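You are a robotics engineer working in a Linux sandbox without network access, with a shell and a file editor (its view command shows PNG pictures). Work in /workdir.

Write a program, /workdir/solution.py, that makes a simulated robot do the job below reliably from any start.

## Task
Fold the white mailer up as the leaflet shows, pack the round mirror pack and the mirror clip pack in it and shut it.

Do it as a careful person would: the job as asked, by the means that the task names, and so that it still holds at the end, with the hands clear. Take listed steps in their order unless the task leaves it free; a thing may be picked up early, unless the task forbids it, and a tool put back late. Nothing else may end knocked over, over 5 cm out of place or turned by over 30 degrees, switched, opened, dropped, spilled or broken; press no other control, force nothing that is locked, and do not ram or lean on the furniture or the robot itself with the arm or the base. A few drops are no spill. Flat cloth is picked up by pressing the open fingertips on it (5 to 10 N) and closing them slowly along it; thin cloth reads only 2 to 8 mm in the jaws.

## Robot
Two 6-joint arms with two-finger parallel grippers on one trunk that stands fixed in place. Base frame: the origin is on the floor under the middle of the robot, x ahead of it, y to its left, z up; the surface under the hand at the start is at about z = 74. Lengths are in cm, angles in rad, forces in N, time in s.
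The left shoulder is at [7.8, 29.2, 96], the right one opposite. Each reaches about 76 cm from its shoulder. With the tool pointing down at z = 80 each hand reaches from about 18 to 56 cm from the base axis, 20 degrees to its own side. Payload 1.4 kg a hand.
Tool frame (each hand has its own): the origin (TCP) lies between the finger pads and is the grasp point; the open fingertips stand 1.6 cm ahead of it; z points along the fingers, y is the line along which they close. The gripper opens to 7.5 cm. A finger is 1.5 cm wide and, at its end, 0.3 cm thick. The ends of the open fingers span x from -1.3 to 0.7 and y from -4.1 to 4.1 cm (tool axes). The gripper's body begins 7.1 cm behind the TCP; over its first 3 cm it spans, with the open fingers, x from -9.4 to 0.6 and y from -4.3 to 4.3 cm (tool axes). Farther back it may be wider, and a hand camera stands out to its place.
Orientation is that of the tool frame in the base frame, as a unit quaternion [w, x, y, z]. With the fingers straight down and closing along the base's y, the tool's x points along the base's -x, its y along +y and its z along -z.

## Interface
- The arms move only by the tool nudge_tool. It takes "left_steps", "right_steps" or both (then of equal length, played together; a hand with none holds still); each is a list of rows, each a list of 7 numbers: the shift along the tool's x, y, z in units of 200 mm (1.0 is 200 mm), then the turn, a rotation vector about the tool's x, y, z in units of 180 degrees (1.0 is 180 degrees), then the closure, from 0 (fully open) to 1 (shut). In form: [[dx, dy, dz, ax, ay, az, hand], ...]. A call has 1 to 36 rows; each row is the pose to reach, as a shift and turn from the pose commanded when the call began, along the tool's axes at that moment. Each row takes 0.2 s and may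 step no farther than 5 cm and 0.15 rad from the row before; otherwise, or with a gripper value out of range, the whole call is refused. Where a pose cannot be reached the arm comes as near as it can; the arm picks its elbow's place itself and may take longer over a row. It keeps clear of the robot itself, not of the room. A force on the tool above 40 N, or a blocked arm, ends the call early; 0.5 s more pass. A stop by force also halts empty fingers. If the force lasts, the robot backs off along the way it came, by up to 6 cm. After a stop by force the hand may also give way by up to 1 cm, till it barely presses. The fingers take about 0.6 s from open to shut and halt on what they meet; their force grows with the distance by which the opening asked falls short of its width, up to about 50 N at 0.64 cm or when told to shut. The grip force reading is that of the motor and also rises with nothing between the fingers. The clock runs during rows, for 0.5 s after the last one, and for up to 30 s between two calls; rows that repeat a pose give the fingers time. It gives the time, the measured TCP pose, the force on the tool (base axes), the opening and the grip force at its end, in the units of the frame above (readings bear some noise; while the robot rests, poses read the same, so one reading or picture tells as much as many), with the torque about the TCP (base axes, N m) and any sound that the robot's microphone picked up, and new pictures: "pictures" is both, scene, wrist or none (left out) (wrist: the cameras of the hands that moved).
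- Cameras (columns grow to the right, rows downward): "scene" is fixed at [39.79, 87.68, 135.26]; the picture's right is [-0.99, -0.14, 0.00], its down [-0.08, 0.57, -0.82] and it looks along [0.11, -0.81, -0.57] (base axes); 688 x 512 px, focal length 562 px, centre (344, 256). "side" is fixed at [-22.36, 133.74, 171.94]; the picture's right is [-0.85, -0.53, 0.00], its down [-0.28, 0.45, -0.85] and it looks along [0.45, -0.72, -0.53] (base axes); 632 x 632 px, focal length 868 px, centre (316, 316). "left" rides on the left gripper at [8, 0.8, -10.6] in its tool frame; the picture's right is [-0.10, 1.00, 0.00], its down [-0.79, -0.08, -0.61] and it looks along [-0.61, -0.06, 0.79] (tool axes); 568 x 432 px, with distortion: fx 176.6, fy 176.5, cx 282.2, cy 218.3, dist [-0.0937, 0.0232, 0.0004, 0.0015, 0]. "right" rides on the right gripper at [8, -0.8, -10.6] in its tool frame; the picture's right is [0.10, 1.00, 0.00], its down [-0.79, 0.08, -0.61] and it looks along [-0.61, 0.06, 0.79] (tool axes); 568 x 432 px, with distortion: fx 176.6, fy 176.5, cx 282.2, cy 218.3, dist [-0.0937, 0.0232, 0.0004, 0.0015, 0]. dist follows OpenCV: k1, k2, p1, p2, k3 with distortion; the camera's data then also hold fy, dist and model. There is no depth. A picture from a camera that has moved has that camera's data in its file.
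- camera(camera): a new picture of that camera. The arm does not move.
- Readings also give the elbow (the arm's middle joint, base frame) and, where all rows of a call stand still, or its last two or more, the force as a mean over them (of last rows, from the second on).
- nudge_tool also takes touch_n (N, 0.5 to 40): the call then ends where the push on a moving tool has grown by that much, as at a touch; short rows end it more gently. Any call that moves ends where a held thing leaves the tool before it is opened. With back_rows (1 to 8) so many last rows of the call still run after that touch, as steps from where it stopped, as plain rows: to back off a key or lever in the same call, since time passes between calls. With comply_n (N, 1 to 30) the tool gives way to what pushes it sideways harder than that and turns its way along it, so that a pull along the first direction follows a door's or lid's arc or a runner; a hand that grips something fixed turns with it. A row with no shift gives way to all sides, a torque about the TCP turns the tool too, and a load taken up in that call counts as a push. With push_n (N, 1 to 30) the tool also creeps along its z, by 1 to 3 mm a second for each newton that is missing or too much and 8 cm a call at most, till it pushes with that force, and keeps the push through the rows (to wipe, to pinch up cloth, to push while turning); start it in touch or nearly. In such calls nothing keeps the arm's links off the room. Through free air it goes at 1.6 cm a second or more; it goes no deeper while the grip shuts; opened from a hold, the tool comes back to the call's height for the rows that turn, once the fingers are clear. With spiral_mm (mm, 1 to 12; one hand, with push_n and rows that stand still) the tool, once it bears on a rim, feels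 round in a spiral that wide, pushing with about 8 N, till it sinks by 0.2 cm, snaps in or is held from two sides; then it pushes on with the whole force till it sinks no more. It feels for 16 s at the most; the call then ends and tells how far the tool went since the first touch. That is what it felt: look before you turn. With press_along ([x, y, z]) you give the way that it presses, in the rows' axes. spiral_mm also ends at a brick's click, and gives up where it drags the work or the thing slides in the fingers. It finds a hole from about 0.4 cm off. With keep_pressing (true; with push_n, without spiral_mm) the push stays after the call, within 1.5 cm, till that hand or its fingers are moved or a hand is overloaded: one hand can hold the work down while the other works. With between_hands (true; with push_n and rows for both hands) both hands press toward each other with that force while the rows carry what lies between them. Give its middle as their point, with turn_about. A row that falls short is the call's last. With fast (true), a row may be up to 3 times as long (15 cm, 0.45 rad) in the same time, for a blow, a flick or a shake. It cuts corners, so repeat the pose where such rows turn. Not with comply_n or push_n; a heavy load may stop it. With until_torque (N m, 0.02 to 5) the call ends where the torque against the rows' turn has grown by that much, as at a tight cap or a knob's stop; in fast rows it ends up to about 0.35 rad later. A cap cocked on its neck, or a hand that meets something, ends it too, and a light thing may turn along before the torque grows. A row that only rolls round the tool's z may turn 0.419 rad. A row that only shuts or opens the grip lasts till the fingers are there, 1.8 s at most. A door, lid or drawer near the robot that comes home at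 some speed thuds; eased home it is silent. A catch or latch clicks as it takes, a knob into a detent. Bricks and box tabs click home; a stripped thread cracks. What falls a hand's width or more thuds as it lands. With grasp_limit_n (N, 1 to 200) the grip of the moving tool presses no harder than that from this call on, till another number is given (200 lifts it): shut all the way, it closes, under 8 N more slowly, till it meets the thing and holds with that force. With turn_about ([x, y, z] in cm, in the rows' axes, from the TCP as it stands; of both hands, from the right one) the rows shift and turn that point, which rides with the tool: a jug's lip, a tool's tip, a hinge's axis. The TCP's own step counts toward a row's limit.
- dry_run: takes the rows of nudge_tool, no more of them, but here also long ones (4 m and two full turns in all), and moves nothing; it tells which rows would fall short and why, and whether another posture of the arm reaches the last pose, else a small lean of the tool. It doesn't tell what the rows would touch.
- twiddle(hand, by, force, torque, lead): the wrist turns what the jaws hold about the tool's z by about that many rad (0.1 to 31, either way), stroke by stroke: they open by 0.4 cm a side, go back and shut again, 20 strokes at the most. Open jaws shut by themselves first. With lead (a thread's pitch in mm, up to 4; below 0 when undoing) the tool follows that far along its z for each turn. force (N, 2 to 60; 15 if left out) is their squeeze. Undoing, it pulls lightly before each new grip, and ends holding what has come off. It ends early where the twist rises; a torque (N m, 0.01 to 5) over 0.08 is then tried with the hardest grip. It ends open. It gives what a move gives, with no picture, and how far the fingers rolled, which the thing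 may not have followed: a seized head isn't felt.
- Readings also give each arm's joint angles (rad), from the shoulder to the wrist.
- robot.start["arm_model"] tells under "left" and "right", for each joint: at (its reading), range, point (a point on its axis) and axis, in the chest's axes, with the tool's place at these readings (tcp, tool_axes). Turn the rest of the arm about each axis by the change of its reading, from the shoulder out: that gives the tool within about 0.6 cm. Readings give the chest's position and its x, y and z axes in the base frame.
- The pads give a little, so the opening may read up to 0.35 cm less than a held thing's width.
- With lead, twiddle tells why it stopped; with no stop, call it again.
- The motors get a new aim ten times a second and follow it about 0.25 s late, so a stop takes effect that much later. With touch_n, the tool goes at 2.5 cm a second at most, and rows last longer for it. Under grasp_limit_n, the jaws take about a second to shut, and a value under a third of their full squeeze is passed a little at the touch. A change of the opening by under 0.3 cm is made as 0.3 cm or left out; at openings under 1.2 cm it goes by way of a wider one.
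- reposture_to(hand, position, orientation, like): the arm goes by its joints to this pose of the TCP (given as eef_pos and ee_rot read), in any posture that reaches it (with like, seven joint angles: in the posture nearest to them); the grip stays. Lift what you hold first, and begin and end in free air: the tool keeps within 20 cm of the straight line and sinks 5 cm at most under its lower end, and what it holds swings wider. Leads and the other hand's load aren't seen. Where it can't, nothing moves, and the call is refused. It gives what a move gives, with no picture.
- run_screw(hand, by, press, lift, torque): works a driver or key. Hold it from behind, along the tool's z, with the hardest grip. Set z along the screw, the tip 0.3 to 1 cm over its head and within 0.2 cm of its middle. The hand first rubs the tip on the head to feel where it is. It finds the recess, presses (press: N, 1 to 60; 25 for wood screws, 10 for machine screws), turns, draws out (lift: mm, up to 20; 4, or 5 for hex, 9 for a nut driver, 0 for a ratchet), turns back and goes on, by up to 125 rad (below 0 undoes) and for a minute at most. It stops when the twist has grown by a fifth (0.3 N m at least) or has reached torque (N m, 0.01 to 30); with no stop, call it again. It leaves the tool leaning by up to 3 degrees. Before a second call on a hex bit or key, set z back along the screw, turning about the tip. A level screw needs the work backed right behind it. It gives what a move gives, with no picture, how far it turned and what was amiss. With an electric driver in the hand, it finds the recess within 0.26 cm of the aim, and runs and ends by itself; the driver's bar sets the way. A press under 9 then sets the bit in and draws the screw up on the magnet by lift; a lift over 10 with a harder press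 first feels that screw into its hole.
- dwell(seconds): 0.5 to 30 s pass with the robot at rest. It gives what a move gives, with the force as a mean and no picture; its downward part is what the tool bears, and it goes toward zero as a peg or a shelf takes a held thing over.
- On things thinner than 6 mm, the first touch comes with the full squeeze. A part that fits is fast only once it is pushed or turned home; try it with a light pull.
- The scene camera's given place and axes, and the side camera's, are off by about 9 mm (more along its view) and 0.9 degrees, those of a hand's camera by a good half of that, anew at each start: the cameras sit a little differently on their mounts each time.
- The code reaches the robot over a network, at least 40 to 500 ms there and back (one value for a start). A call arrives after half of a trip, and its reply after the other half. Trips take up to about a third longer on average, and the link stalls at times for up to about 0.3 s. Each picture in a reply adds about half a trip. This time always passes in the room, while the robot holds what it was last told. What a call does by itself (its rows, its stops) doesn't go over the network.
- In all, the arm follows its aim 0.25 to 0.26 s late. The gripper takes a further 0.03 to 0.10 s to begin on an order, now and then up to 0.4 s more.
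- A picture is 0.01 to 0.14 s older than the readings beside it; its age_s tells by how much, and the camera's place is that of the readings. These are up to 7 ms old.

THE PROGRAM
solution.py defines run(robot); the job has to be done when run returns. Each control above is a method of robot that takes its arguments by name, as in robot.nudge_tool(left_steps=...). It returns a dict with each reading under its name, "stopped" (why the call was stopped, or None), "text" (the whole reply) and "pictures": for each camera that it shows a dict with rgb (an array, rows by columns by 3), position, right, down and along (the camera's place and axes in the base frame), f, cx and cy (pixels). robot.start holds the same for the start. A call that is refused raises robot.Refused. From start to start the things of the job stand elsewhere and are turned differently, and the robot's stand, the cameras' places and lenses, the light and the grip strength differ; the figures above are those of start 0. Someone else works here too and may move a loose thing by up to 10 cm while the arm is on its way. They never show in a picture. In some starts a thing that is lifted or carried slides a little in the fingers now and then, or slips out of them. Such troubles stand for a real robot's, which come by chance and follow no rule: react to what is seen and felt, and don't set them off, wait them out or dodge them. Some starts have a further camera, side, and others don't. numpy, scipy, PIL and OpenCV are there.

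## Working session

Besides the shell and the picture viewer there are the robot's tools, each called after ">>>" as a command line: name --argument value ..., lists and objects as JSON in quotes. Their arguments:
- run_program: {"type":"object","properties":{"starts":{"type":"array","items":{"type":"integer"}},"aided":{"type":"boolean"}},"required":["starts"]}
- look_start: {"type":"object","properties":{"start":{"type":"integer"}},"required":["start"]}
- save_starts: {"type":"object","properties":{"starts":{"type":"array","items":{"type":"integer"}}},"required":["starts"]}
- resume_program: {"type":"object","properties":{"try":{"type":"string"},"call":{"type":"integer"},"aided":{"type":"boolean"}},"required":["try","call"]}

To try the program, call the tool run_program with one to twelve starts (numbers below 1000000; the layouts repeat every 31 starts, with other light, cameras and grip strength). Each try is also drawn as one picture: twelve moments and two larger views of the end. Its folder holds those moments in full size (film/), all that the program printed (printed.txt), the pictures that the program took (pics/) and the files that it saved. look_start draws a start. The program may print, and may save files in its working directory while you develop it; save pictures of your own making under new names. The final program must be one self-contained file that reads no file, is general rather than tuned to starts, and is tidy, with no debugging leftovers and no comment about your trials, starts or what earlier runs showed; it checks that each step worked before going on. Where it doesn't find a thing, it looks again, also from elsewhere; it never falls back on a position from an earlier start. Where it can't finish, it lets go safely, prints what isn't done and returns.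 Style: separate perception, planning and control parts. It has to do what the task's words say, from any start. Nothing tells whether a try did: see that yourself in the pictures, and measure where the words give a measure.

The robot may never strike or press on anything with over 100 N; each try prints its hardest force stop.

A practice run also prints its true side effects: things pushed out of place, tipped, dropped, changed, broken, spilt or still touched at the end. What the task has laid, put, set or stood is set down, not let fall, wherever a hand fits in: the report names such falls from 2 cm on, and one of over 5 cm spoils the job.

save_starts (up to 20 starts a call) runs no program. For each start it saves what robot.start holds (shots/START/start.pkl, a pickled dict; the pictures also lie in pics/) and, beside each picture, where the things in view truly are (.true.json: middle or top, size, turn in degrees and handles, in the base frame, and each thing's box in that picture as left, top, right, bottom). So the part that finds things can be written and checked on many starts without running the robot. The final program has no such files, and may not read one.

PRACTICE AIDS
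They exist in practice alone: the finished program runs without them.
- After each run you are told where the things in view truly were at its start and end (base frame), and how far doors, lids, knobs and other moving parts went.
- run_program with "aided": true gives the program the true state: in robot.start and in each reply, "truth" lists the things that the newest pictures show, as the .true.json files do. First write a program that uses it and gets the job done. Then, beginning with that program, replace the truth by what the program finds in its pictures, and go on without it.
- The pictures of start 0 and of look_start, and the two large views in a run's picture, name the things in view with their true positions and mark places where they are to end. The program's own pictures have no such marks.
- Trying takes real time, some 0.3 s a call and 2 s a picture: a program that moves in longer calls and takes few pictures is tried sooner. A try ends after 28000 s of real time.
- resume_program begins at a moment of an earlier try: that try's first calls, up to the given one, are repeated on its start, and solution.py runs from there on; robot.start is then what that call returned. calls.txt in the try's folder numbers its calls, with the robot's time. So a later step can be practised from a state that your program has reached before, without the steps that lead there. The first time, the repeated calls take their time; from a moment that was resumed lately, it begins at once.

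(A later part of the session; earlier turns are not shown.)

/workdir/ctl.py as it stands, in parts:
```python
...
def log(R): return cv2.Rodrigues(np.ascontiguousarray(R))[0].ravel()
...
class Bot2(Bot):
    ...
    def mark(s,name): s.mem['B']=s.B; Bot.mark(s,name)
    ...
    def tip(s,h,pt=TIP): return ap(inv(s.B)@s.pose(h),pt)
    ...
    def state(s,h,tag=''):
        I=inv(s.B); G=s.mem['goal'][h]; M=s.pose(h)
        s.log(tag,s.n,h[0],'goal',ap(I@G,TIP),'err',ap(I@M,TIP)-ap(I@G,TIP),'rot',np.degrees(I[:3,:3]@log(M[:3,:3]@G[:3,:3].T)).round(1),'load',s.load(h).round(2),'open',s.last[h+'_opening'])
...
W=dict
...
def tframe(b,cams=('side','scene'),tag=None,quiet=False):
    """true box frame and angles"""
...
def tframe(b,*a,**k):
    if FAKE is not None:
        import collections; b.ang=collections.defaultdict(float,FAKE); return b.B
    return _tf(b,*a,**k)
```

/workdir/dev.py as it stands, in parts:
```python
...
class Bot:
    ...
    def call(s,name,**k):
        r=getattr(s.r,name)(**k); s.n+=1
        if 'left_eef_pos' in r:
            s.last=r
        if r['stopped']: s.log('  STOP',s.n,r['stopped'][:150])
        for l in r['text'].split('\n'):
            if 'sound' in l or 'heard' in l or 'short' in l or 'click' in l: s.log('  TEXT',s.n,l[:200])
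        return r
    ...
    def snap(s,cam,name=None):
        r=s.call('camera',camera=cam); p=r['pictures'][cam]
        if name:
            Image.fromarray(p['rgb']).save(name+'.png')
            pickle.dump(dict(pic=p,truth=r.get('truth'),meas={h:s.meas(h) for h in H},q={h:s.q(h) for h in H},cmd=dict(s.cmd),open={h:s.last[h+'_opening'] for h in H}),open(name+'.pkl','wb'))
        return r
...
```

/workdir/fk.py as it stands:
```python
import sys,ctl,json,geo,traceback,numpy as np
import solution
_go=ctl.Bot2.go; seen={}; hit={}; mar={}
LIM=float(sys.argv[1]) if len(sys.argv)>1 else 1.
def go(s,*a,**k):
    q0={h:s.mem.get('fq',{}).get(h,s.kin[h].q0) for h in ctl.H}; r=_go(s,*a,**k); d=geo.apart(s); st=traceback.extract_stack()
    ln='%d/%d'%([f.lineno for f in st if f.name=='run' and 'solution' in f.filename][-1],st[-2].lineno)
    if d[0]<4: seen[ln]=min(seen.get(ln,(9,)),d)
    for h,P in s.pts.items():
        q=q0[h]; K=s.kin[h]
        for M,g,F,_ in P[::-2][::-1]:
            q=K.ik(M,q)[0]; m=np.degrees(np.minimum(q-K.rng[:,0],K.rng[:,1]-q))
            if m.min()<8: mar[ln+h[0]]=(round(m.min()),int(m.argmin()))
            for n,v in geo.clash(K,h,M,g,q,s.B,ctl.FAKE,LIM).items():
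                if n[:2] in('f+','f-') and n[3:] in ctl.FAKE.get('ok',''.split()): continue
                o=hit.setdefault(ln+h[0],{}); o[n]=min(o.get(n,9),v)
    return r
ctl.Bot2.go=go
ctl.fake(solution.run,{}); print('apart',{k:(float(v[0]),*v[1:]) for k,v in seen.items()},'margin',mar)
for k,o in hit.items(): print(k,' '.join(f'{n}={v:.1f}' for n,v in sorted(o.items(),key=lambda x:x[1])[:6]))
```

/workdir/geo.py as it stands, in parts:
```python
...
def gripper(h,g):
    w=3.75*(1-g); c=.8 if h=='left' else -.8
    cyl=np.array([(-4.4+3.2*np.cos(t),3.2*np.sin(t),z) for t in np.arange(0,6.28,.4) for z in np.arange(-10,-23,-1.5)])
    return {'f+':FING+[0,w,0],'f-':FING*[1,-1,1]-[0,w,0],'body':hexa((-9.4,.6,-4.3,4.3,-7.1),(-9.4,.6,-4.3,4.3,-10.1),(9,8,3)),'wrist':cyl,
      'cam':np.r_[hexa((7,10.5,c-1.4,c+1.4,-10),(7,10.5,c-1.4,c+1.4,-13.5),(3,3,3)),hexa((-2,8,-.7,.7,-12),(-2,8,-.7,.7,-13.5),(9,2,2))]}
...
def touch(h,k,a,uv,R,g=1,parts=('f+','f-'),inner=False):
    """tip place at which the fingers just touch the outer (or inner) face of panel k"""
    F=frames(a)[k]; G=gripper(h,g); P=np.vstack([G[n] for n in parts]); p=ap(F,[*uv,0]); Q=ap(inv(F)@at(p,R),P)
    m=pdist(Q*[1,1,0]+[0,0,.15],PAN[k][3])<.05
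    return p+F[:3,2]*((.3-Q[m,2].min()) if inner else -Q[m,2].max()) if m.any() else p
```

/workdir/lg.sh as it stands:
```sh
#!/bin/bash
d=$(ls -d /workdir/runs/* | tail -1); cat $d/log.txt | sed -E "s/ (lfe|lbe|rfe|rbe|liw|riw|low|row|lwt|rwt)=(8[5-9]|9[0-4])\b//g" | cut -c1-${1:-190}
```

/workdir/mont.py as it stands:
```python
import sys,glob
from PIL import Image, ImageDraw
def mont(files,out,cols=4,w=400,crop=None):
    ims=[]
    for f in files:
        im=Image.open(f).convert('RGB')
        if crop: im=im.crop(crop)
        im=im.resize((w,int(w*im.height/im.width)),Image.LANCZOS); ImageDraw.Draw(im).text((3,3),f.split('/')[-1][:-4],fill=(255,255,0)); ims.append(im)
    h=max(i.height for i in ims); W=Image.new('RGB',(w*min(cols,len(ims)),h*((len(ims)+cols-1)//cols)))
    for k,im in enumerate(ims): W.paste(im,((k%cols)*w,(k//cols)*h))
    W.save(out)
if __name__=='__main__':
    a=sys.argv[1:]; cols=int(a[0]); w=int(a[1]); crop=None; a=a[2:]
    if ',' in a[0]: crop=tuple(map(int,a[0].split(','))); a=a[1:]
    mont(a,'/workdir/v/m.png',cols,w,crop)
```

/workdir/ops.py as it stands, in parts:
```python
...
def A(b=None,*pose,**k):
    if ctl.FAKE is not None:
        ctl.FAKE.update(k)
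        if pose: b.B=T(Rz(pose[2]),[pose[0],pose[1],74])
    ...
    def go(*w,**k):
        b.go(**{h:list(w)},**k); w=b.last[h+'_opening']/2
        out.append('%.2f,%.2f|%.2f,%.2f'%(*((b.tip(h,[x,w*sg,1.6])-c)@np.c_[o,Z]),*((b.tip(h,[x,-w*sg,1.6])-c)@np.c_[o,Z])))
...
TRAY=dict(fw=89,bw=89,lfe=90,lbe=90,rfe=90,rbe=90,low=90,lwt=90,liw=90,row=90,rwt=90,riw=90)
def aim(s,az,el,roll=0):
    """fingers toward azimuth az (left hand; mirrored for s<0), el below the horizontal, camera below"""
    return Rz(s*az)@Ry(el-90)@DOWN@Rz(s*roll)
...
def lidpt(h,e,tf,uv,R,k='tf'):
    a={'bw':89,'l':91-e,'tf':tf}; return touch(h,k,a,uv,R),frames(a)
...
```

>>> resume_program --try "056_start1" --call 610 --aided true

```text
start 1: the program ran to its end; ended at 979 s after 32 calls; force stops 0; side effects: mailer lid is still touched; mailer flap is still touched; mailer back is still touched; picture: runs/057_start1/film.png
truly, at the start (base frame, cm): white mailer middle [41.9, 0.4, 74.1], turned -102.0 degrees; round mirror pack middle [47.3, 37.3, 75.0], turned 138.0 degrees; white mailer inside top [42.3, 0.3, 74.3], turned -102.0 degrees; mirror clip pack middle [47.7, -33.3, 75.0], turned -54.0 degrees; white mailer right front ear middle [29.4, -10.8, 74.1], turned to -0.0 degrees (shut 90.0, open 0.0); white mailer left front ear middle [35.0, 15.6, 74.1], turned to -0.0 degrees (shut 90.0, open 0.0); white mailer right outer wall middle [38.9, -13.5, 74.1], turned to 0.0 degrees (shut 90.0, open 0.0); white mailer right wall top middle [38.1, -17.1, 74.1], turned to 0.0 degrees (shut 90.0, open 0.0); white mailer left wall top middle [45.6, 17.9, 74.1], turned to 0.0 degrees (shut 90.0, open 0.0); white mailer left outer wall middle [44.8, 14.3,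 74.1], turned to 0.0 degrees (shut 90.0, open 0.0); white mailer right inner wall middle [37.4, -20.7, 74.1], turned to 0.0 degrees (shut 90.0, open 0.0); white mailer left inner wall middle [46.3, 21.4, 74.1], turned to 0.0 degrees (shut 90.0, open 0.0); white mailer front wall middle [32.1, 2.4, 74.1], turned to 0.0 degrees (shut 90.0, open 0.0); white mailer right back ear middle [48.7, -14.9, 74.1], turned to 0.0 degrees (shut 90.0, open 0.0); white mailer left back ear middle [54.3, 11.5, 74.1], turned to 0.0 degrees (shut 90.0, open 0.0); white mailer back wall middle [51.7, -1.7, 74.1], turned to -0.0 degrees (shut 90.0, open 0.0)
truly, at the end (base frame, cm): white mailer middle [40.0, -2.1, 74.1], turned -97.0 degrees; round mirror pack middle [40.4, 2.3, 75.3], turned 82.0 degrees; white mailer tuck flap middle [30.7, -0.9, 81.5], turned to 13.7 degrees (shut 90.0, open 0.0); white mailer back wall middle [46.6, -2.9, 77.5], turned to 91.1 degrees (shut 90.0, open 0.0); white mailer front wall middle [33.5, -1.3, 77.5], turned to 90.9 degrees (shut 90.0, open 0.0); white mailer lid middle [40.1, -2.1, 81.4], turned to 83.8 degrees (shut 90.0, open 0.0); white mailer right lid wing middle [38.5, -11.4, 78.9], turned to 95.7 degrees (shut 90.0, open 0.0); white mailer right outer wall middle [38.7, -12.9, 77.5], turned to 89.6 degrees (shut 90.0, open 0.0); white mailer right wall top middle [38.7, -12.5, 80.9], turned to 85.5 degrees (shut 90.0, open 0.0); white mailer left lid wing middle [40.9, 7.3, 78.9], turned to 96.8 degrees (shut 90.0, open 0.0); white mailer left front ear middle [37.8, 8.8, 77.3], turned to 89.6 degrees (shut 90.0, open 0.0); white mailer left wall top middle [41.4, 8.3, 80.9], turned to 90.1 degrees (shut 90.0, open 0.0); white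 mailer left inner wall middle [41.3, 8.0, 77.5], turned to 89.2 degrees (shut 90.0, open 0.0); white mailer left outer wall middle [41.4, 8.7, 77.5], turned to 89.6 degrees (shut 90.0, open 0.0); mailer leaflet middle [84.3, 10.5, 87.3], turned -83.0 degrees
truly, parts that move: white mailer right front ear turns from 90 (shut) to 0 (open) degrees: -0 at the start, -0 to 89.6 on the way, 89.6 at the end; white mailer left front ear turns from 90 (shut) to 0 (open) degrees: -0 at the start, -0 to 89.6 on the way, 89.6 at the end; white mailer right outer wall turns from 90 (shut) to 0 (open) degrees: 0 at the start, 0 to 89.6 on the way, 89.6 at the end; white mailer right wall top turns from 90 (shut) to 0 (open) degrees: 0 at the start, 0 to 85.5 on the way, 85.5 at the end; white mailer left wall top turns from 90 (shut) to 0 (open) degrees: 0 at the start, 0 to 90.3 on the way, 90.1 at the end; white mailer left outer wall turns from 90 (shut) to 0 (open) degrees: 0 at the start, 0 to 89.6 on the way, 89.6 at the end; white mailer right inner wall turns from 90 (shut) to 0 (open) degrees: 0 at the start, 0 to 93.9 on the way, 93.9 at the end; white mailer left inner wall turns from 90 (shut) to 0 (open) degrees: 0 at the start, 0 to 89.2 on the way, 89.2 at the end
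```

```bash
cd /workdir && ./lg.sh && python3 mont.py 2 620 runs/057_start1/c.png runs/057_start1/cl.png
```

```text
T 614 [37.7 -1.3] 0.0 bw=91 fw=91 llw=97 l=53 rlw=96
MARK m19 call 615
(np.float64(5.0), 5.4) [ 0.01  0.   -1.29]
 617 l goal [-10.34   0.     8.29] err [-0.35  0.31 -0.24] rot [ 0.7  0.7 -0.1] load [ 0.57 -0.1  -0.78 -0.01  0.06 -0.01] open 0.0
T 620 [37.7 -1.3] 0.0 bw=91 fw=91 llw=97 l=86 rlw=96
(5, 40) [ 1.07  0.   -1.53]
 621 l goal [-9.75  0.    5.84] err [-0.38  0.38  0.24] rot [ 1.   0.4 -0.3] load [ 3.25 -1.27 -5.39 -0.12  0.   -0.  ] open 0.0
T 624 [37.9 -1.3] 0.2 bw=91 fw=91 llw=97 l=88 rlw=96 tf=22
(9, 74) [ 2.21  0.   -1.03]
 625 l goal [-8.09  0.    5.22] err [-0.16  0.56  0.3 ] rot [ 1.6 -0.1  0.4] load [ 4.96 -1.24 -5.77 -0.29 -0.09 -0.16] open 0.0
T 628 [39.4 -2. ] -4.9 bw=91 fw=91 llw=97 l=88 rlw=96 tf=32
(33, 98) [ 3.17  0.   -1.01]
 629 l goal [-6.08  0.   10.25] err [ 1.2  -0.17  0.68] rot [-1.  -2.8  0.9] load [ 0.71 -0.24  0.11  0.21  0.23  0.1 ] open 0.0
T 632 [40.  -2.1] -7.1 bw=91 fw=91 llw=97 l=73 rlw=96 tf=14
(33, 115) [ 3.56  0.   -1.06]
 633 l goal [-4.92  0.    9.75] err [0.99 0.22 0.47] rot [-0.1 -2.1  1.1] load [ 0.94 -0.34 -0.27  0.07  0.06  0.06] open 0.0
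T 636 [40.  -2.1] -7.1 bw=91 fw=91 llw=97 l=76 rlw=96 tf=14
(20, 107) [ 3.47  0.   -0.42]
 637 l goal [-5.87  0.    7.1 ] err [1.72 0.05 1.34] rot [-1.  -3.9  2.1] load [ 0.51 -1.31 -1.69  0.16  0.02  0.08] open 0.0
T 640 [40.  -2.1] -7.1 bw=91 fw=91 llw=97 l=84 rlw=96 tf=14
MARK m20 call 642
MARK end call 642
```

View /workdir/v/m.png

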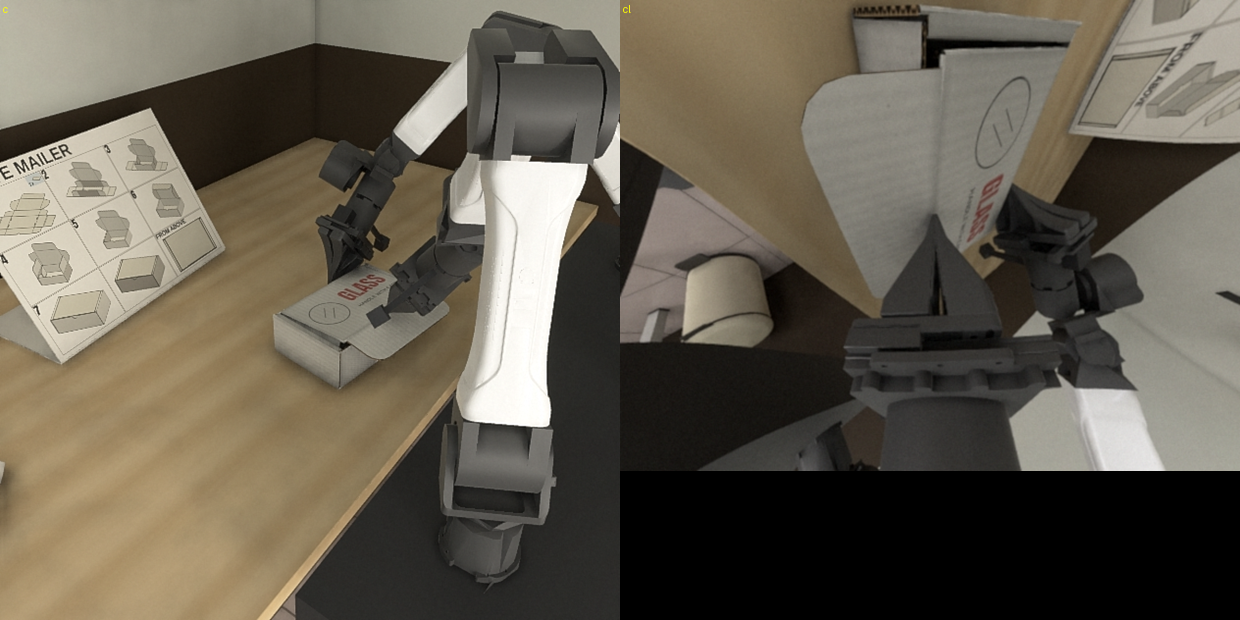

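```bash
cd /workdir
cat >> ops.py <<'E'
def backstop(b,F=15):
    R=Ry(10)@ori(90,90,15); G=gripper('right',1); P=np.vstack([G['f+'],G['f-']]); Q=ap(at([0,0,0],R),P); x=6.8+.15-Q[Q[:,2]<7.2,0].min()
    b.go(right=[W(p=[x+2.5,-.5,3],R=R,g=1),W(p=[x,-.5,1.2],v=1),W(p=[x,-.5,0],v=.4),W(F=-F*Z,v=1)]); b.log('x',x); b.state('right')
def tuckpath(b,y=0,r=4.9,dbg=True):
    e0=91-b.ang['l']; t0=b.ang.get('tf',0); go=lambda *w,**k: b.go(left=list(w),**k); add=np.zeros(3)
    def wp(e,tf,f=1,off=0):
        R=Ry(-np.interp(tf-e,[-45,0,70],[0,15,45]))@ori(-90,-90,10); p,Fr=lidpt('left',e,tf,(26.32+r,y),R); c=[ap(Fr['l'],[13.37,0,.15]),ap(Fr['l'],[26.32,0,.15])]
        J=np.array([[-(p-x)[2],(p-x)[0]] for x in c])/100; M=f*np.array([.007*max(e0-e,0),np.interp(tf,[0,15,120],[.04,.14,.42])])
        fx,fz=np.linalg.solve(J.T@J+np.eye(2)*1e-5,J.T@M); F=np.array([fx,0,fz])
        if e<12 or tf<30: F=M[1]/(r-.5)*100*Fr['tf'][:3,2]
        return W(p=p+.08*F-off*Fr['tf'][:3,2],R=R,g=1,F=F+add,v=.8)
    go({**wp(e0+12,t0,0),'v':3})
    for seg in ([(e,t0+1) for e in np.linspace(e0,4,6)],((3,15),(3,30)),((4,45),(5,58)),((7,68),(10,76)),((17,85),(25,93),(33,99)),((33,108),(33,118)),((27,114),(20,108))):
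        w=[wp(*x) for x in seg]; go(*w); b.log(seg[-1],w[-1]['F']); b.state('left'); tframe(b,('side','left','right'))
        add+=np.clip(1.5*(w[-1]['p']-b.tip('left'))*[1,1,0],-1.5,1.5)
    b.state('right')
E
cat > solution.py <<'E'
import sys; sys.path.insert(0,'/workdir')
from ops import *
ALL=('side','left','right')
@guard
def run(robot):
    b=Bot2(robot,'/workdir/runs/057_start1/m19.pkl'); b.dry=False; A(**TRAY,l=62,tf=100,llw=96,rlw=98,ok=['l','llw','tf'])
    b.B=tframe(b,ALL); b.ang['l']=53; b.ang['tf']=0
    b.go(right=W(d=[3,0,0])); backstop(b); b.mark('m19')
    tuckpath(b); b.snap('side','c'); b.snap('left','cl'); b.mark('m20')
E
python3 fk.py
```

```text
fake ok
apart {'9/243': (1.4, 'body', 'link')} margin {'8/241r': (7, 3)}
8/241r f+:bw=0.1 body:l=0.7
9/243l f-:fw=0.0 f+:fw=0.0
```

```bash
cd /workdir && sed -i "s/R=Ry(10)@ori(90,90,15); G=/R=Ry(9)@ori(90,90,28); G=/; s/\[0,15,45\]))@ori(-90,-90,10)/[0,15,45]))@ori(-90,-90,22)/; s/W(p=\[x+2.5,-.5,3\],R=R,g=1),W(p=\[x,-.5,1.2\],v=1),W(p=\[x,-.5,0\],v=.4)/W(p=[x+2.5,1,3],R=R,g=1),W(p=[x,1,1.2],v=1),W(p=[x,1,0],v=.4)/" ops.py && python3 fk.py
```

```text
fake ok
apart {} margin {}
8/241r body:l=0.0 f+:bw=0.1 body:bw=0.8
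9/243l f-:fw=0.0 f+:fw=0.1
```

```bash
cd /workdir && sed -i "s/R=Ry(9)@ori(90,90,28); G=/R=Ry(14)@ori(90,90,20); G=/; s/x+2.5,1,3/x+2.5,0,3/; s/\[x,1,1.2\]/[x,0,1.2]/; s/\[x,1,0\]/[x,0,0]/" ops.py && python3 fk.py
```

```text
UNREACHABLE right [10.03 -0.    3.  ] [ 0.52  1.45  0.23  1.5   1.17 -0.97] 0.23209704397966857
[(10, 'run'), (8, 'run'), (241, 'backstop'), (6, 'go'), (86, 'go')]
apart {} margin {}
```

```bash
cd /workdir && cat >> ops.py <<'E'
def tow(b,X,y,yaw):
    R=ori(-90,-90,10); p=np.array([-6.5,1.,4.]); go=lambda *w,**k: b.go(left=list(w),**k); B0=b.B
    go(W(p=p+8*Z,R=R,g=.45),W(p=p,v=1.5)); go(W(g=1),hold=6,grasp_limit_n=20); b.state('left')
    b.B=T(Rz(yaw),[X,y,74]); go(W(p=p+.1*Z,R=R,v=1)); b.state('left'); go(W(g=.45),hold=2); go(W(d=8*Z))
def poke(back,el): return Rz(180*back)@aim(1,0,el)
def swing(b,e1=3):
    e0=91-b.ang['l']
    def wp(e,f=1):
        R=poke(1,np.interp(e,[0,110],[72,14])); p,F=lidpt('left',e,0,(23,0),R,'l'); Fv=f*F['l'][:3,2]*np.interp(e,[0,e0-15,e0],[3.5,1.3,0]); return W(p=p+.08*Fv,R=R,g=1,F=Fv,v=1.2)
    x=wp(e0+10); R=poke(0,38); p=touch('right','fw',{'fw':90},(-10.5,0),R,0)
    b.go(left=[W(p=[-2,8,24],R=Rz(-90)@aim(1,-30,60)),W(p=[13,15,20],R=Rz(-90)@aim(1,-60,30)),{**x,'p':x['p']+[3,13,0],'v':3},x]); b.go(right=[W(p=p+[-5,0,4],R=R,g=0),W(p=p+[-1.5,0,0]),W(p=p,v=1)])
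    b.go(left=[wp(e) for e in np.linspace(e0,55,6)]); b.state('left'); tframe(b,('side','left','right'))
    b.go(right=W(d=[-9,0,3]))
    b.go(left=[wp(e) for e in np.linspace(46,e1,5)]); b.state('left'); tframe(b,('side','left','right')); b.call('dwell',seconds=10)
    b.go(left=[wp(e,0) for e in (15,28,41,54)]+[W(p=[12,0,13],R=poke(1,45))])
def backstop(b):
    R=poke(1,36); p=touch('left','bw',{'bw':90},(11,0),R,0); b.go(left=[W(p=p+[3,0,1],R=R,g=0),W(p=p,v=1)]); b.state('left'); return p
def tuckpath(b,pb,y=0,r=4.9,dbg=True):
    e0=91-b.ang['l']; t0=b.ang.get('tf',0); add=np.zeros(3)
    def wp(e,tf,f=1,off=0):
        R=Ry(-np.interp(tf-e,[-45,0,70],[0,15,45]))@Rz(-90)@Ry(-8)@DOWN; p,Fr=lidpt('right',e,tf,(26.32+r,y),R); c=[ap(Fr['l'],[13.37,0,.15]),ap(Fr['l'],[26.32,0,.15])]
        J=np.array([[-(p-x)[2],(p-x)[0]] for x in c])/100; M=f*np.array([.007*max(e0-e,0),np.interp(tf,[0,15,120],[.04,.14,.42])])
        fx,fz=np.linalg.solve(J.T@J+np.eye(2)*1e-5,J.T@M); F=np.array([fx,0,fz])
        if e<12 or tf<30: F=M[1]/(r-.5)*100*Fr['tf'][:3,2]
        return W(p=p+.05*F-off*Fr['tf'][:3,2],R=R,g=1,F=F+add,v=.8)
    b.go(right=[W(p=[-16,0,18],R=poke(0,70),g=1),{**wp(e0+12,t0,0),'v':3}])
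    for seg in ([(e,t0+1) for e in np.linspace(e0,4,6)],((3,15),(3,30)),((4,45),(5,58)),((7,68),(10,76)),((17,85),(25,93),(33,99)),((33,108),(33,118)),((27,114),(20,108))):
        w=[wp(*x) for x in seg]; b.go(right=w,left=[W(p=pb-.03*Fx,F=-Fx) for Fx in [np.array([max(x['F'][0]-.5,0),0,0]) for x in w]]); b.log(seg[-1],w[-1]['F']); b.state('right'); b.state('left'); tframe(b,('side','left','right'))
        add+=np.clip(1.5*(w[-1]['p']-b.tip('right')+b.tip('left')-pb)*[1,0,0],-1.5,1.5)
E
cat > solution.py <<'E'
import sys; sys.path.insert(0,'/workdir')
from ops import *
ALL=('side','left','right')
@guard
def run(robot):
    b=Bot2(robot,'/workdir/runs/055_start1/m16.pkl'); b.dry=False; A(**TRAY,l=-17,tf=0,llw=96,rlw=98,ok=['l','llw','tf']); b.B=tframe(b,ALL); b.ang['l']=-17
    b.go(right=W(p=[-6,-30,14],R=aim(-1,-40,60))); b.go(left=W(p=[-8,8,16],R=ori(-90,-90,10)))
    tow(b,37,-1,90); b.B=tframe(b,ALL); b.ang['l']=-17; b.mark('m17')
    swing(b); A(l=53); b.B=tframe(b,ALL); b.snap('side','b'); pb=backstop(b); b.mark('m18'); A(l=62,tf=100); b.ang['l']=53 if ctl.FAKE else b.ang['l']; b.ang['tf']=0
    tuckpath(b,pb); b.snap('side','c'); b.snap('right','cr'); b.mark('m20')
E
python3 fk.py
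```

```text
fake ok
apart {} margin {}
8/256l f-:fw=0.0 cam:l=0.0 cam:llw=0.0 f-:bw=0.0 f+:bw=0.0 f+:fw=0.1
9/265r f+:fw=0.0 f-:fw=0.0
9/266l body:tf=0.0 wrist:tf=0.0 cam:tf=0.2
9/268l cam:tf=0.0 cam:l=0.0
9/269l cam:tf=0.0 body:tf=0.0 wrist:tf=0.1 cam:l=0.3
9/271l f+:bw=0.0 f-:bw=0.0
10/282l f+:bw=0.0 f-:bw=0.0
10/282r f-:fw=0.0 f+:fw=0.2
```

>>> resume_program --try "055_start1" --call 561 --aided true

```text
start 1: the program ran to its end; ended at 920 s after 13 calls; force stops 0; side effects: none; picture: runs/058_start1/film.png
truly, at the start (base frame, cm): white mailer middle [41.9, 0.4, 74.1], turned -102.0 degrees; round mirror pack middle [47.3, 37.3, 75.0], turned 138.0 degrees; white mailer inside top [42.3, 0.3, 74.3], turned -102.0 degrees; mirror clip pack middle [47.7, -33.3, 75.0], turned -54.0 degrees; white mailer right front ear middle [29.4, -10.8, 74.1], turned to -0.0 degrees (shut 90.0, open 0.0); white mailer left front ear middle [35.0, 15.6, 74.1], turned to -0.0 degrees (shut 90.0, open 0.0); white mailer right outer wall middle [38.9, -13.5, 74.1], turned to 0.0 degrees (shut 90.0, open 0.0); white mailer right wall top middle [38.1, -17.1, 74.1], turned to 0.0 degrees (shut 90.0, open 0.0); white mailer left wall top middle [45.6, 17.9, 74.1], turned to 0.0 degrees (shut 90.0, open 0.0); white mailer left outer wall middle [44.8, 14.3, 74.1], turned to 0.0 degrees (shut 90.0, open 0.0); white mailer right inner wall middle [37.4, -20.7, 74.1], turned to 0.0 degrees (shut 90.0, open 0.0); white mailer left inner wall middle [46.3, 21.4, 74.1], turned to 0.0 degrees (shut 90.0, open 0.0); white mailer front wall middle [32.1, 2.4, 74.1], turned to 0.0 degrees (shut 90.0, open 0.0); white mailer right back ear middle [48.7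, -14.9, 74.1], turned to 0.0 degrees (shut 90.0, open 0.0); white mailer left back ear middle [54.3, 11.5, 74.1], turned to 0.0 degrees (shut 90.0, open 0.0); white mailer back wall middle [51.7, -1.7, 74.1], turned to -0.0 degrees (shut 90.0, open 0.0)
truly, at the end (base frame, cm): white mailer middle [37.2, -0.3, 74.1], turned -1.0 degrees; round mirror pack middle [32.9, -0.1, 75.3], turned 178.0 degrees; white mailer inside top [37.2, 0.1, 74.3], turned -1.0 degrees; mirror clip pack middle [41.1, -0.5, 75.3], turned 177.0 degrees; white mailer front wall middle [37.0, -7.0, 77.5], turned to 89.6 degrees (shut 90.0, open 0.0); white mailer left wall top middle [26.7, 0.0, 80.9], turned to 90.2 degrees (shut 90.0, open 0.0); white mailer left front ear middle [26.6, -3.7, 77.4], turned to 89.6 degrees (shut 90.0, open 0.0); white mailer left inner wall middle [27.1, 0.0, 77.5], turned to 89.2 degrees (shut 90.0, open 0.0); white mailer left lid wing middle [28.0, 6.0, 87.9], turned to 97.2 degrees (shut 90.0, open 0.0); white mailer left outer wall middle [26.3, 0.0, 77.5], turned to 89.6 degrees (shut 90.0, open 0.0); white mailer lid middle [37.4, 8.2, 87.1], turned to -17.3 degrees (shut 90.0, open 0.0); white mailer right wall top middle [47.7, -0.6, 80.9], turned to 85.5 degrees (shut 90.0, open 0.0); white mailer right front ear middle [47.6, -4.3, 77.4], turned to 89.6 degrees (shut 90.0, open 0.0); white mailer back wall middle [37.4, 6.3, 77.5], turned to 90.5 degrees (shut 90.0, open 0.0); white mailer right inner wall middle [47.3, -0.6, 77.6], turned to 93.9 degrees (shut 90.0, open 0.0); white mailer right lid wing middle [46.8, 5.5, 87.9], turned to 96.1 degrees (shut 90.0, open 0.0)
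truly, parts that move: white mailer right front ear turns from 90 (shut) to 0 (open) degrees: -0 at the start, -0 to 89.6 on the way, 89.6 at the end; white mailer left front ear turns from 90 (shut) to 0 (open) degrees: -0 at the start, -0 to 89.6 on the way, 89.6 at the end; white mailer right outer wall turns from 90 (shut) to 0 (open) degrees: 0 at the start, 0 to 89.6 on the way, 89.6 at the end; white mailer right wall top turns from 90 (shut) to 0 (open) degrees: 0 at the start, 0 to 85.5 on the way, 85.5 at the end; white mailer left wall top turns from 90 (shut) to 0 (open) degrees: 0 at the start, 0 to 90.3 on the way, 90.2 at the end; white mailer left outer wall turns from 90 (shut) to 0 (open) degrees: 0 at the start, 0 to 89.6 on the way, 89.6 at the end; white mailer right inner wall turns from 90 (shut) to 0 (open) degrees: 0 at the start, 0 to 93.9 on the way, 93.9 at the end; white mailer left inner wall turns from 90 (shut) to 0 (open) degrees: 0 at the start, 0 to 89.2 on the way, 89.2 at the end
unreachable [9, 265, 86]
```

```bash
cd /workdir && ./lg.sh; sed -n 265p ops.py | cut -c1-250
```

```text
T 564 [42.5  3.3] -4.8 bw=90 llw=97 l=-17 rlw=96
 568 l goal [-6.5  1.   4. ] err [-0.14 -0.   -0.09] rot [ 0.3 -0.2  0.2] load [ 1.16  0.6   0.67 -0.11  0.33 -0.09] open 0.28
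 569 l goal [-6.5  1.   4.1] err [0.12 0.16 0.15] rot [ 0.4 -0.3 -1.1] load [-0.21  0.14 -0.79 -0.1   0.03  0.17] open 0.28
T 574 [37.2 -0.3] 88.3 bw=90 fw=90 llw=97 l=-17 rlw=96
MARK m17 call 574
UNREACHABLE left [14.86 13.   15.07] [-0.08  0.11  2.49  1.    0.29 -2.02] 0.894544212126208
MARK end call 574
    b.go(left=[W(p=[-2,8,24],R=Rz(-90)@aim(1,-30,60)),W(p=[13,15,20],R=Rz(-90)@aim(1,-60,30)),{**x,'p':x['p']+[3,13,0],'v':3},x]); b.go(right=[W(p=p+[-5,0,4],R=R,g=0),W(p=p+[-1.5,0,0]),W(p=p,v=1)])
```

```bash
cd /workdir && python3 - <<'E'
s=open('ops.py').read()
s=s.replace("b.go(left=[W(p=[-2,8,24],R=Rz(-90)@aim(1,-30,60)),W(p=[13,15,20],R=Rz(-90)@aim(1,-60,30)),{**x,'p':x['p']+[3,13,0],'v':3},x]); b.go(right","b.go(left=[W(p=[-6,1,22],R=Rz(-90)@Ry(-10)@Rx(-20)@DOWN),W(p=[0,0,29],R=poke(1,48)),W(p=[17,0,29],R=poke(1,30)),{**x,'p':x['p']+[5,0,3],'v':3},x])\n    b.go(right")
open('ops.py','w').write(s)
E
cat > solution.py <<'E'
import sys; sys.path.insert(0,'/workdir')
from ops import *
ALL=('side','left','right')
@guard
def run(robot):
    b=Bot2(robot,'/workdir/runs/058_start1/m17.pkl'); b.dry=False; A(**TRAY,l=-17,tf=0,llw=96,rlw=98,ok=['l','llw','tf']); b.B=tframe(b,ALL); b.ang['l']=-17
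    swing(b); A(l=53); b.B=tframe(b,ALL); b.snap('side','b'); pb=backstop(b); b.mark('m18'); A(l=62,tf=100); b.ang['l']=53 if ctl.FAKE else b.ang['l']; b.ang['tf']=0
    tuckpath(b,pb); b.snap('side','c'); b.snap('right','cr'); b.mark('m20')
E
python3 fk.py
```

```text
UNREACHABLE left [16.86  0.   18.07] [-0.09  0.47  1.85  1.32  0.29 -2.02] 1.6418956714810022
[(10, 'run'), (7, 'run'), (265, 'swing'), (6, 'go'), (86, 'go')]
apart {} margin {}
```

```bash
cd /workdir && python3 - <<'E'
s=open('ops.py').read()
s=s.replace("R=poke(1,np.interp(e,[0,110],[72,14]));","R=Rz(15)@poke(1,np.interp(e,[0,110],[72,16]));").replace("R=poke(1,48)),W(p=[17,0,29],R=poke(1,30))","R=Rz(15)@poke(1,48)),W(p=[16,0,29],R=Rz(15)@poke(1,30))").replace("x['p']+[5,0,3],'v':3},x])\n","x['p']+[4,0,3],'v':3},x])\n")
open('ops.py','w').write(s)
E
python3 fk.py
```

```text
fake ok
apart {} margin {}
7/266r f-:fw=0.0 f+:fw=0.0
7/267l body:tf=0.0 wrist:tf=0.0 cam:tf=0.0
7/269l cam:tf=0.0 cam:l=0.0
7/270l cam:l=0.0 cam:tf=0.0 body:tf=0.0 wrist:tf=0.2
7/272l f-:bw=0.0 f+:bw=0.0
8/283l f-:bw=0.0 f+:bw=0.0
8/283r f-:fw=0.0 f+:fw=0.2
```

>>> resume_program --try "058_start1" --call 574 --aided true

```text
start 1: the program ran to its end; ended at 980 s after 52 calls; force stops 0; side effects: mailer lid is still touched; picture: runs/059_start1/film.png
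truly, at the start (base frame, cm): white mailer middle [41.9, 0.4, 74.1], turned -102.0 degrees; round mirror pack middle [47.3, 37.3, 75.0], turned 138.0 degrees; white mailer inside top [42.3, 0.3, 74.3], turned -102.0 degrees; mirror clip pack middle [47.7, -33.3, 75.0], turned -54.0 degrees; white mailer right front ear middle [29.4, -10.8, 74.1], turned to -0.0 degrees (shut 90.0, open 0.0); white mailer left front ear middle [35.0, 15.6, 74.1], turned to -0.0 degrees (shut 90.0, open 0.0); white mailer right outer wall middle [38.9, -13.5, 74.1], turned to 0.0 degrees (shut 90.0, open 0.0); white mailer right wall top middle [38.1, -17.1, 74.1], turned to 0.0 degrees (shut 90.0, open 0.0); white mailer left wall top middle [45.6, 17.9, 74.1], turned to 0.0 degrees (shut 90.0, open 0.0); white mailer left outer wall middle [44.8, 14.3, 74.1], turned to 0.0 degrees (shut 90.0, open 0.0); white mailer right inner wall middle [37.4, -20.7, 74.1], turned to 0.0 degrees (shut 90.0, open 0.0); white mailer left inner wall middle [46.3, 21.4, 74.1], turned to 0.0 degrees (shut 90.0, open 0.0); white mailer front wall middle [32.1, 2.4, 74.1], turned to 0.0 degrees (shut 90.0, open 0.0); white mailer right back ear middle [48.7, -14.9, 74.1], turned to 0.0 degrees (shut 90.0, open 0.0); white mailer left back ear middle [54.3, 11.5, 74.1], turned to 0.0 degrees (shut 90.0, open 0.0); white mailer back wall middle [51.7, -1.7, 74.1], turned to -0.0 degrees (shut 90.0, open 0.0)
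truly, at the end (base frame, cm): white mailer middle [37.2, -1.5, 74.1], turned -6.0 degrees; white mailer back wall middle [37.8, 5.0, 77.5], turned to 91.1 degrees (shut 90.0, open 0.0); white mailer lid middle [37.2, -1.4, 81.9], turned to 79.6 degrees (shut 90.0, open 0.0); white mailer tuck flap middle [36.2, -10.7, 82.2], turned to 22.9 degrees (shut 90.0, open 0.0); white mailer front wall middle [36.5, -8.1, 77.5], turned to 90.7 degrees (shut 90.0, open 0.0); white mailer left lid wing middle [27.8, -1.0, 79.4], turned to 96.9 degrees (shut 90.0, open 0.0); white mailer left wall top middle [26.7, -0.4, 80.9], turned to 89.3 degrees (shut 90.0, open 0.0); white mailer left inner wall middle [27.1, -0.5, 77.6], turned to 90.1 degrees (shut 90.0, open 0.0); white mailer left front ear middle [26.3, -4.0, 77.3], turned to 89.6 degrees (shut 90.0, open 0.0); white mailer right wall top middle [47.6, -2.6, 80.9], turned to 85.3 degrees (shut 90.0, open 0.0); white mailer left outer wall middle [26.4, -0.4, 77.5], turned to 89.6 degrees (shut 90.0, open 0.0); white mailer right outer wall middle [48.0, -2.6, 77.5], turned to 89.6 degrees (shut 90.0, open 0.0)
truly, parts that move: white mailer right front ear turns from 90 (shut) to 0 (open) degrees: -0 at the start, -0 to 89.6 on the way, 89.6 at the end; white mailer left front ear turns from 90 (shut) to 0 (open) degrees: -0 at the start, -0 to 89.6 on the way, 89.6 at the end; white mailer right outer wall turns from 90 (shut) to 0 (open) degrees: 0 at the start, 0 to 89.6 on the way, 89.6 at the end; white mailer right wall top turns from 90 (shut) to 0 (open) degrees: 0 at the start, 0 to 85.5 on the way, 85.3 at the end; white mailer left wall top turns from 90 (shut) to 0 (open) degrees: 0 at the start, 0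 to 90.3 on the way, 89.3 at the end; white mailer left outer wall turns from 90 (shut) to 0 (open) degrees: 0 at the start, 0 to 89.6 on the way, 89.6 at the end; white mailer right inner wall turns from 90 (shut) to 0 (open) degrees: 0 at the start, 0 to 93.9 on the way, 93.9 at the end; white mailer left inner wall turns from 90 (shut) to 0 (open) degrees: 0 at the start, 0 to 90.1 on the way, 90.1 at the end
```

```bash
cd /workdir && ./lg.sh | sed -E 's/ (bw|fw)=9[01]//g; s/ (llw|rlw)=9[67]//g; s/np.float64//'; python3 mont.py 3 520 runs/059_start1/b.png runs/059_start1/c.png runs/059_start1/cr.png
```

```text
T 577 [37.2 -0.3] 88.3 l=-17
 580 l goal [ 1.36  0.   14.84] err [-0.58  0.11  0.53] rot [-0.7  1.5 -0.9] load [-1.19 -1.33 -1.36  0.27 -0.21 -0.15] open 0.0
T 583 [37.3 -0.6] 87.4 l=31
 585 l goal [-2.84  0.    7.47] err [-0.98  0.01  0.05] rot [-0.6  2.1 -0.6] load [ 0.73 -1.12 -1.45  0.39 -0.35 -0.08] open 0.0
T 588 [37.3 -0.6] 87.6 l=88
T 593 [37.   0.2] 87.4 l=56
 595 l goal [7.24 0.   4.5 ] err [ 0.04  0.03 -0.15] rot [-0.3 -0.4  0. ] load [ 0.97 -0.33  0.88  0.16  0.04 -0.19] open 7.49
MARK m18 call 595
((4.0), 1) [-0.06  0.   -1.06]
 597 r goal [-11.03  -0.     8.31] err [-0.07  0.38 -0.21] rot [0.9 0.7 0.6] load [-1.15  0.24 -0.99 -0.21 -0.32 -0.11] open 0.0
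 597 l goal [7.24 0.   4.5 ] err [-0.01  0.1  -0.22] rot [-0.2 -0.4  0.2] load [ 2.13 -0.54  1.81  0.26 -0.01 -0.43] open 7.49
T 600 [37.   0.2] 87.6 l=85
(3, 30) [ 1.94  0.   -3.65]
 601 r goal [-10.55  -0.     5.37] err [-0.24  0.54 -0.04] rot [1.4 0.5 0.2] load [ 2.7  -0.15 -5.14 -0.19 -0.12 -0.11] open 0.0
 601 l goal [7.2 0.  4.5] err [-0.1   0.21 -0.22] rot [-0.  -0.3 -0.1] load [ 0.98 -0.61  1.76  0.24  0.05 -0.36] open 7.49
T 604 [36.9  0.5] 88.7 l=88 tf=21
(5, 58) [ 4.84  0.   -3.48]
 605 r goal [-9.11 -0.    4.11] err [-0.26  0.57 -0.19] rot [1.3 1.2 0.1] load [ 4.79 -0.67 -5.05 -0.1  -0.45 -0.09] open 0.0
 605 l goal [7.11 0.   4.5 ] err [-0.13  0.24 -0.18] rot [ 0.2 -0.1  0.1] load [-1.72 -0.54  1.9   0.23 -0.03 -0.47] open 7.49
T 608 [37.1  0.7] 87.4 tilt 1 74.2 l=87 tf=44
(10, 76) [ 6.5  0.  -2.8]
 609 r goal [-8.   -0.    4.65] err [-0.76  0.52 -0.54] rot [ 0.7  3.1 -0.6] load [ 6.75 -2.57 -5.14  0.33 -0.79  0.25] open 0.0
 609 l goal [7.06 0.   4.5 ] err [-0.08  0.22 -0.17] rot [ 0.2 -0.1  0.3] load [-3.69 -0.64  1.86  0.26 -0.09 -0.53] open 7.49
T 612 [37.1  0.7] 87.4 l=87 tf=49
(33, 99) [ 8.46  0.   -1.65]
 613 r goal [-6.04 -0.    9.51] err [2.18 0.16 1.4 ] rot [-1.6 -4.4  2.3] load [-1.05 -0.81  0.48  0.26  0.01  0.39] open 0.0
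 613 l goal [7.  0.  4.5] err [-2.03  0.88  0.95] rot [-0.2  4.6 -2.9] load [ 0.55 -1.4   2.87  0.34 -0.33 -0.68] open 7.49
T 616 [37.2 -1.5] 84.2 l=66 tf=23
(33, 118) [ 7.7   0.   -1.67]
 617 r goal [-4.53 -0.    8.99] err [1.96 0.34 1.28] rot [-1.1 -3.9  2.5] load [-0.64 -0.5  -0.19  0.09 -0.09  0.16] open 0.0
 617 l goal [7.02 0.   4.5 ] err [-1.87  0.8   0.96] rot [-0.4  4.6 -2.9] load [-0.25 -1.51  2.34  0.35 -0.42 -0.59] open 7.49
T 620 [37.2 -1.5] 84.2 l=67 tf=23
(20, 108) [ 5.82  0.   -0.54]
 621 r goal [-5.61 -0.    6.39] err [2.28 0.13 1.99] rot [-1.6 -4.9  3.1] load [-2.12 -0.55 -1.84 -0.01 -0.39 -0.02] open 0.0
 621 l goal [7.08 0.   4.5 ] err [-1.63  0.86  0.76] rot [-0.1  3.9 -2.8] load [ 0.04 -1.52  1.81  0.28 -0.32 -0.28] open 7.49
T 624 [37.2 -1.5] 84.2 l=80 tf=23
MARK m20 call 626
MARK end call 626
```

View /workdir/v/m.png

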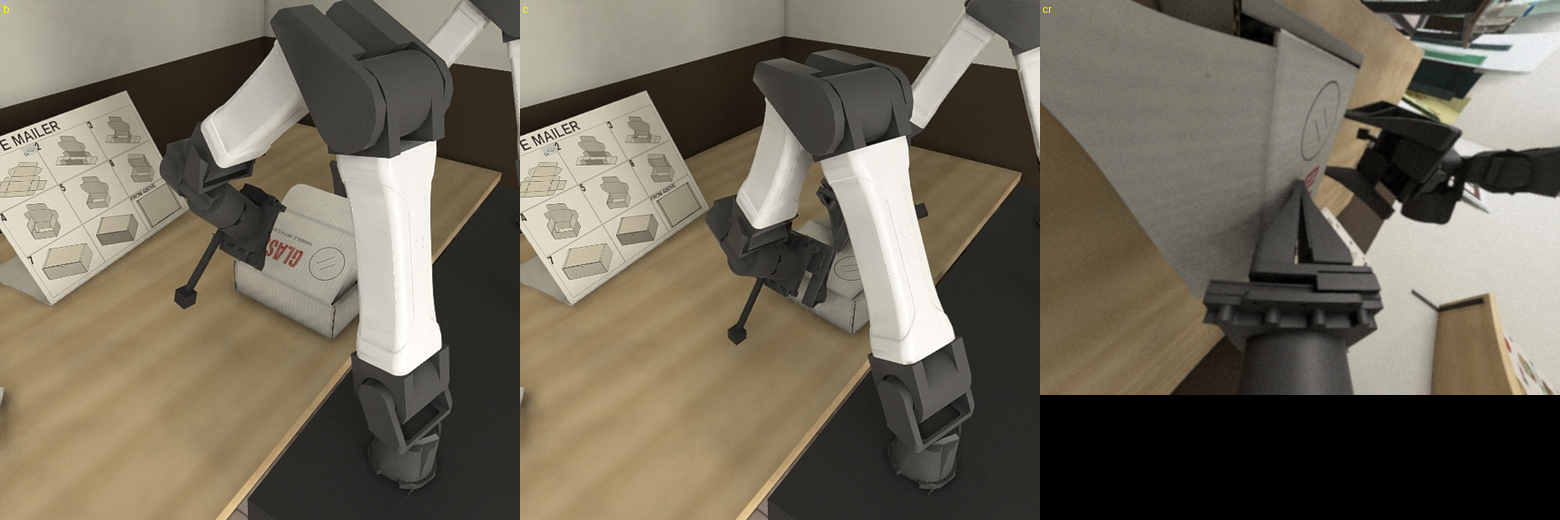

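```bash
cd /workdir && cat >> ops.py <<'E'
def tuckpath(b,pb,y=0,r=5.2,dbg=True):
    e0=91-b.ang['l']; t0=b.ang.get('tf',0); add=np.zeros(3)
    def wp(e,tf,f=1):
        R=Ry(-np.interp(tf-e,[-45,0,70],[0,15,48]))@Rz(-90)@Ry(-8)@DOWN; p,Fr=lidpt('right',e,tf,(26.32+r,y),R); c=[ap(Fr['l'],[13.37,0,.15]),ap(Fr['l'],[26.32,0,.15])]
        J=np.array([[-(p-x)[2],(p-x)[0]] for x in c])/100; M=f*np.array([.007*max(e0-e,0),np.interp(tf,[0,15,120],[.04,.2,.45])])
        fx,fz=np.linalg.solve(J.T@J+np.eye(2)*1e-5,J.T@M); F=np.array([fx,0,fz])
        if tf<35: F=M[1]/(r-.5)*100*Fr['tf'][:3,2]
        F=F+add; return W(p=p+.05*F,R=R,g=1,F=F,v=.8)
    b.go(right=[W(p=[-16,0,18],R=poke(0,70),g=1),{**wp(e0+12,t0,0),'v':3}]); b.go(right=[wp(e,t0+1) for e in np.linspace(e0,4,6)])
    for e,tf in ((3,15),(3,30),(5,42),(8,55),(12,68),(18,82),(25,93),(33,100),(33,110),(33,118),(27,114),(20,108)):
        for k in range(3):
            x=wp(e,tf); Fx=np.array([max(x['F'][0]-.5,0),0,0]); b.go(right=x,left=W(p=pb-.03*Fx,F=-Fx))
            err=(x['p']-b.tip('right')+(b.tip('left')-pb+.03*Fx)*[1,0,0])*[1,0,1]; add+=np.clip(2*err,-1.2,1.2)
            if np.linalg.norm(err)<.35: break
        tframe(b,('side','right'),quiet=True); b.log(e,tf,k,x['F'],err,b.tip('left')-pb,'->',round(91-b.ang['l']),round(b.ang['tf']))
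E
cat > solution.py <<'E'
import sys; sys.path.insert(0,'/workdir')
from ops import *
ALL=('side','left','right')
@guard
def run(robot):
    b=Bot2(robot,'/workdir/runs/059_start1/m18.pkl'); b.dry=False; A(**TRAY,l=56,tf=0,llw=96,rlw=98,ok=['l','llw','tf']); b.B=tframe(b,ALL); b.ang['l']=56; b.ang['tf']=0
    pb=touch('left','bw',{'bw':90},(11,0),poke(1,36),0)
    tuckpath(b,pb); b.snap('side','c'); b.snap('right','cr'); b.mark('m20')
E
python3 fk.py
```

```text
fake ok
apart {} margin {}
8/293r body:tf=0.2
8/296l f+:bw=0.0 f-:bw=0.0
8/296r body:tf=0.0 f-:fw=0.0 f+:fw=0.2
```

>>> resume_program --try "059_start1" --call 595 --aided true

```text
start 1: the program ran to its end; ended at 1005 s after 63 calls; force stops 0; side effects: mailer lid is still touched; picture: runs/060_start1/film.png
truly, at the start (base frame, cm): white mailer middle [41.9, 0.4, 74.1], turned -102.0 degrees; round mirror pack middle [47.3, 37.3, 75.0], turned 138.0 degrees; white mailer inside top [42.3, 0.3, 74.3], turned -102.0 degrees; mirror clip pack middle [47.7, -33.3, 75.0], turned -54.0 degrees; white mailer right front ear middle [29.4, -10.8, 74.1], turned to -0.0 degrees (shut 90.0, open 0.0); white mailer left front ear middle [35.0, 15.6, 74.1], turned to -0.0 degrees (shut 90.0, open 0.0); white mailer right outer wall middle [38.9, -13.5, 74.1], turned to 0.0 degrees (shut 90.0, open 0.0); white mailer right wall top middle [38.1, -17.1, 74.1], turned to 0.0 degrees (shut 90.0, open 0.0); white mailer left wall top middle [45.6, 17.9, 74.1], turned to 0.0 degrees (shut 90.0, open 0.0); white mailer left outer wall middle [44.8, 14.3, 74.1], turned to 0.0 degrees (shut 90.0, open 0.0); white mailer right inner wall middle [37.4, -20.7, 74.1], turned to 0.0 degrees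 (shut 90.0, open 0.0); white mailer left inner wall middle [46.3, 21.4, 74.1], turned to 0.0 degrees (shut 90.0, open 0.0); white mailer front wall middle [32.1, 2.4, 74.1], turned to 0.0 degrees (shut 90.0, open 0.0); white mailer right back ear middle [48.7, -14.9, 74.1], turned to 0.0 degrees (shut 90.0, open 0.0); white mailer left back ear middle [54.3, 11.5, 74.1], turned to 0.0 degrees (shut 90.0, open 0.0); white mailer back wall middle [51.7, -1.7, 74.1], turned to -0.0 degrees (shut 90.0, open 0.0)
truly, at the end (base frame, cm): white mailer middle [36.6, -1.1, 74.1], turned -5.0 degrees; white mailer back wall middle [37.2, 5.4, 77.5], turned to 91.2 degrees (shut 90.0, open 0.0); white mailer lid middle [36.6, -1.1, 80.9], turned to 88.1 degrees (shut 90.0, open 0.0); white mailer tuck flap middle [35.7, -10.5, 80.7], turned to 7.0 degrees (shut 90.0, open 0.0); white mailer front wall middle [35.9, -7.7, 77.5], turned to 90.8 degrees (shut 90.0, open 0.0); white mailer left lid wing middle [27.2, -0.4, 78.4], turned to 96.8 degrees (shut 90.0, open 0.0); white mailer left wall top middle [26.1, -0.1, 80.9], turned to 89.8 degrees (shut 90.0, open 0.0); white mailer left front ear middle [25.8, -3.7, 77.3], turned to 89.6 degrees (shut 90.0, open 0.0); white mailer left inner wall middle [26.5, -0.2, 77.6], turned to 89.6 degrees (shut 90.0, open 0.0); white mailer right wall top middle [47.0, -2.1, 80.9], turned to 85.4 degrees (shut 90.0, open 0.0); white mailer left outer wall middle [25.8, -0.1, 77.5], turned to 89.6 degrees (shut 90.0, open 0.0); white mailer right outer wall middle [47.4, -2.1, 77.5], turned to 89.6 degrees (shut 90.0, open 0.0)
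truly, parts that move: white mailer right front ear turns from 90 (shut) to 0 (open) degrees: -0 at the start, -0 to 89.6 on the way, 89.6 at the end; white mailer left front ear turns from 90 (shut) to 0 (open) degrees: -0 at the start, -0 to 89.6 on the way, 89.6 at the end; white mailer right outer wall turns from 90 (shut) to 0 (open) degrees: 0 at the start, 0 to 89.6 on the way, 89.6 at the end; white mailer right wall top turns from 90 (shut) to 0 (open) degrees: 0 at the start, 0 to 85.5 on the way, 85.4 at the end; white mailer left wall top turns from 90 (shut) to 0 (open) degrees: 0 at the start, 0 to 90.2 on the way, 89.8 at the end; white mailer left outer wall turns from 90 (shut) to 0 (open) degrees: 0 at the start, 0 to 89.6 on the way, 89.6 at the end; white mailer right inner wall turns from 90 (shut) to 0 (open) degrees: 0 at the start, 0 to 93.9 on the way, 93.9 at the end; white mailer left inner wall turns from 90 (shut) to 0 (open) degrees: 0 at the start, 0 to 89.6 on the way, 89.6 at the end
```

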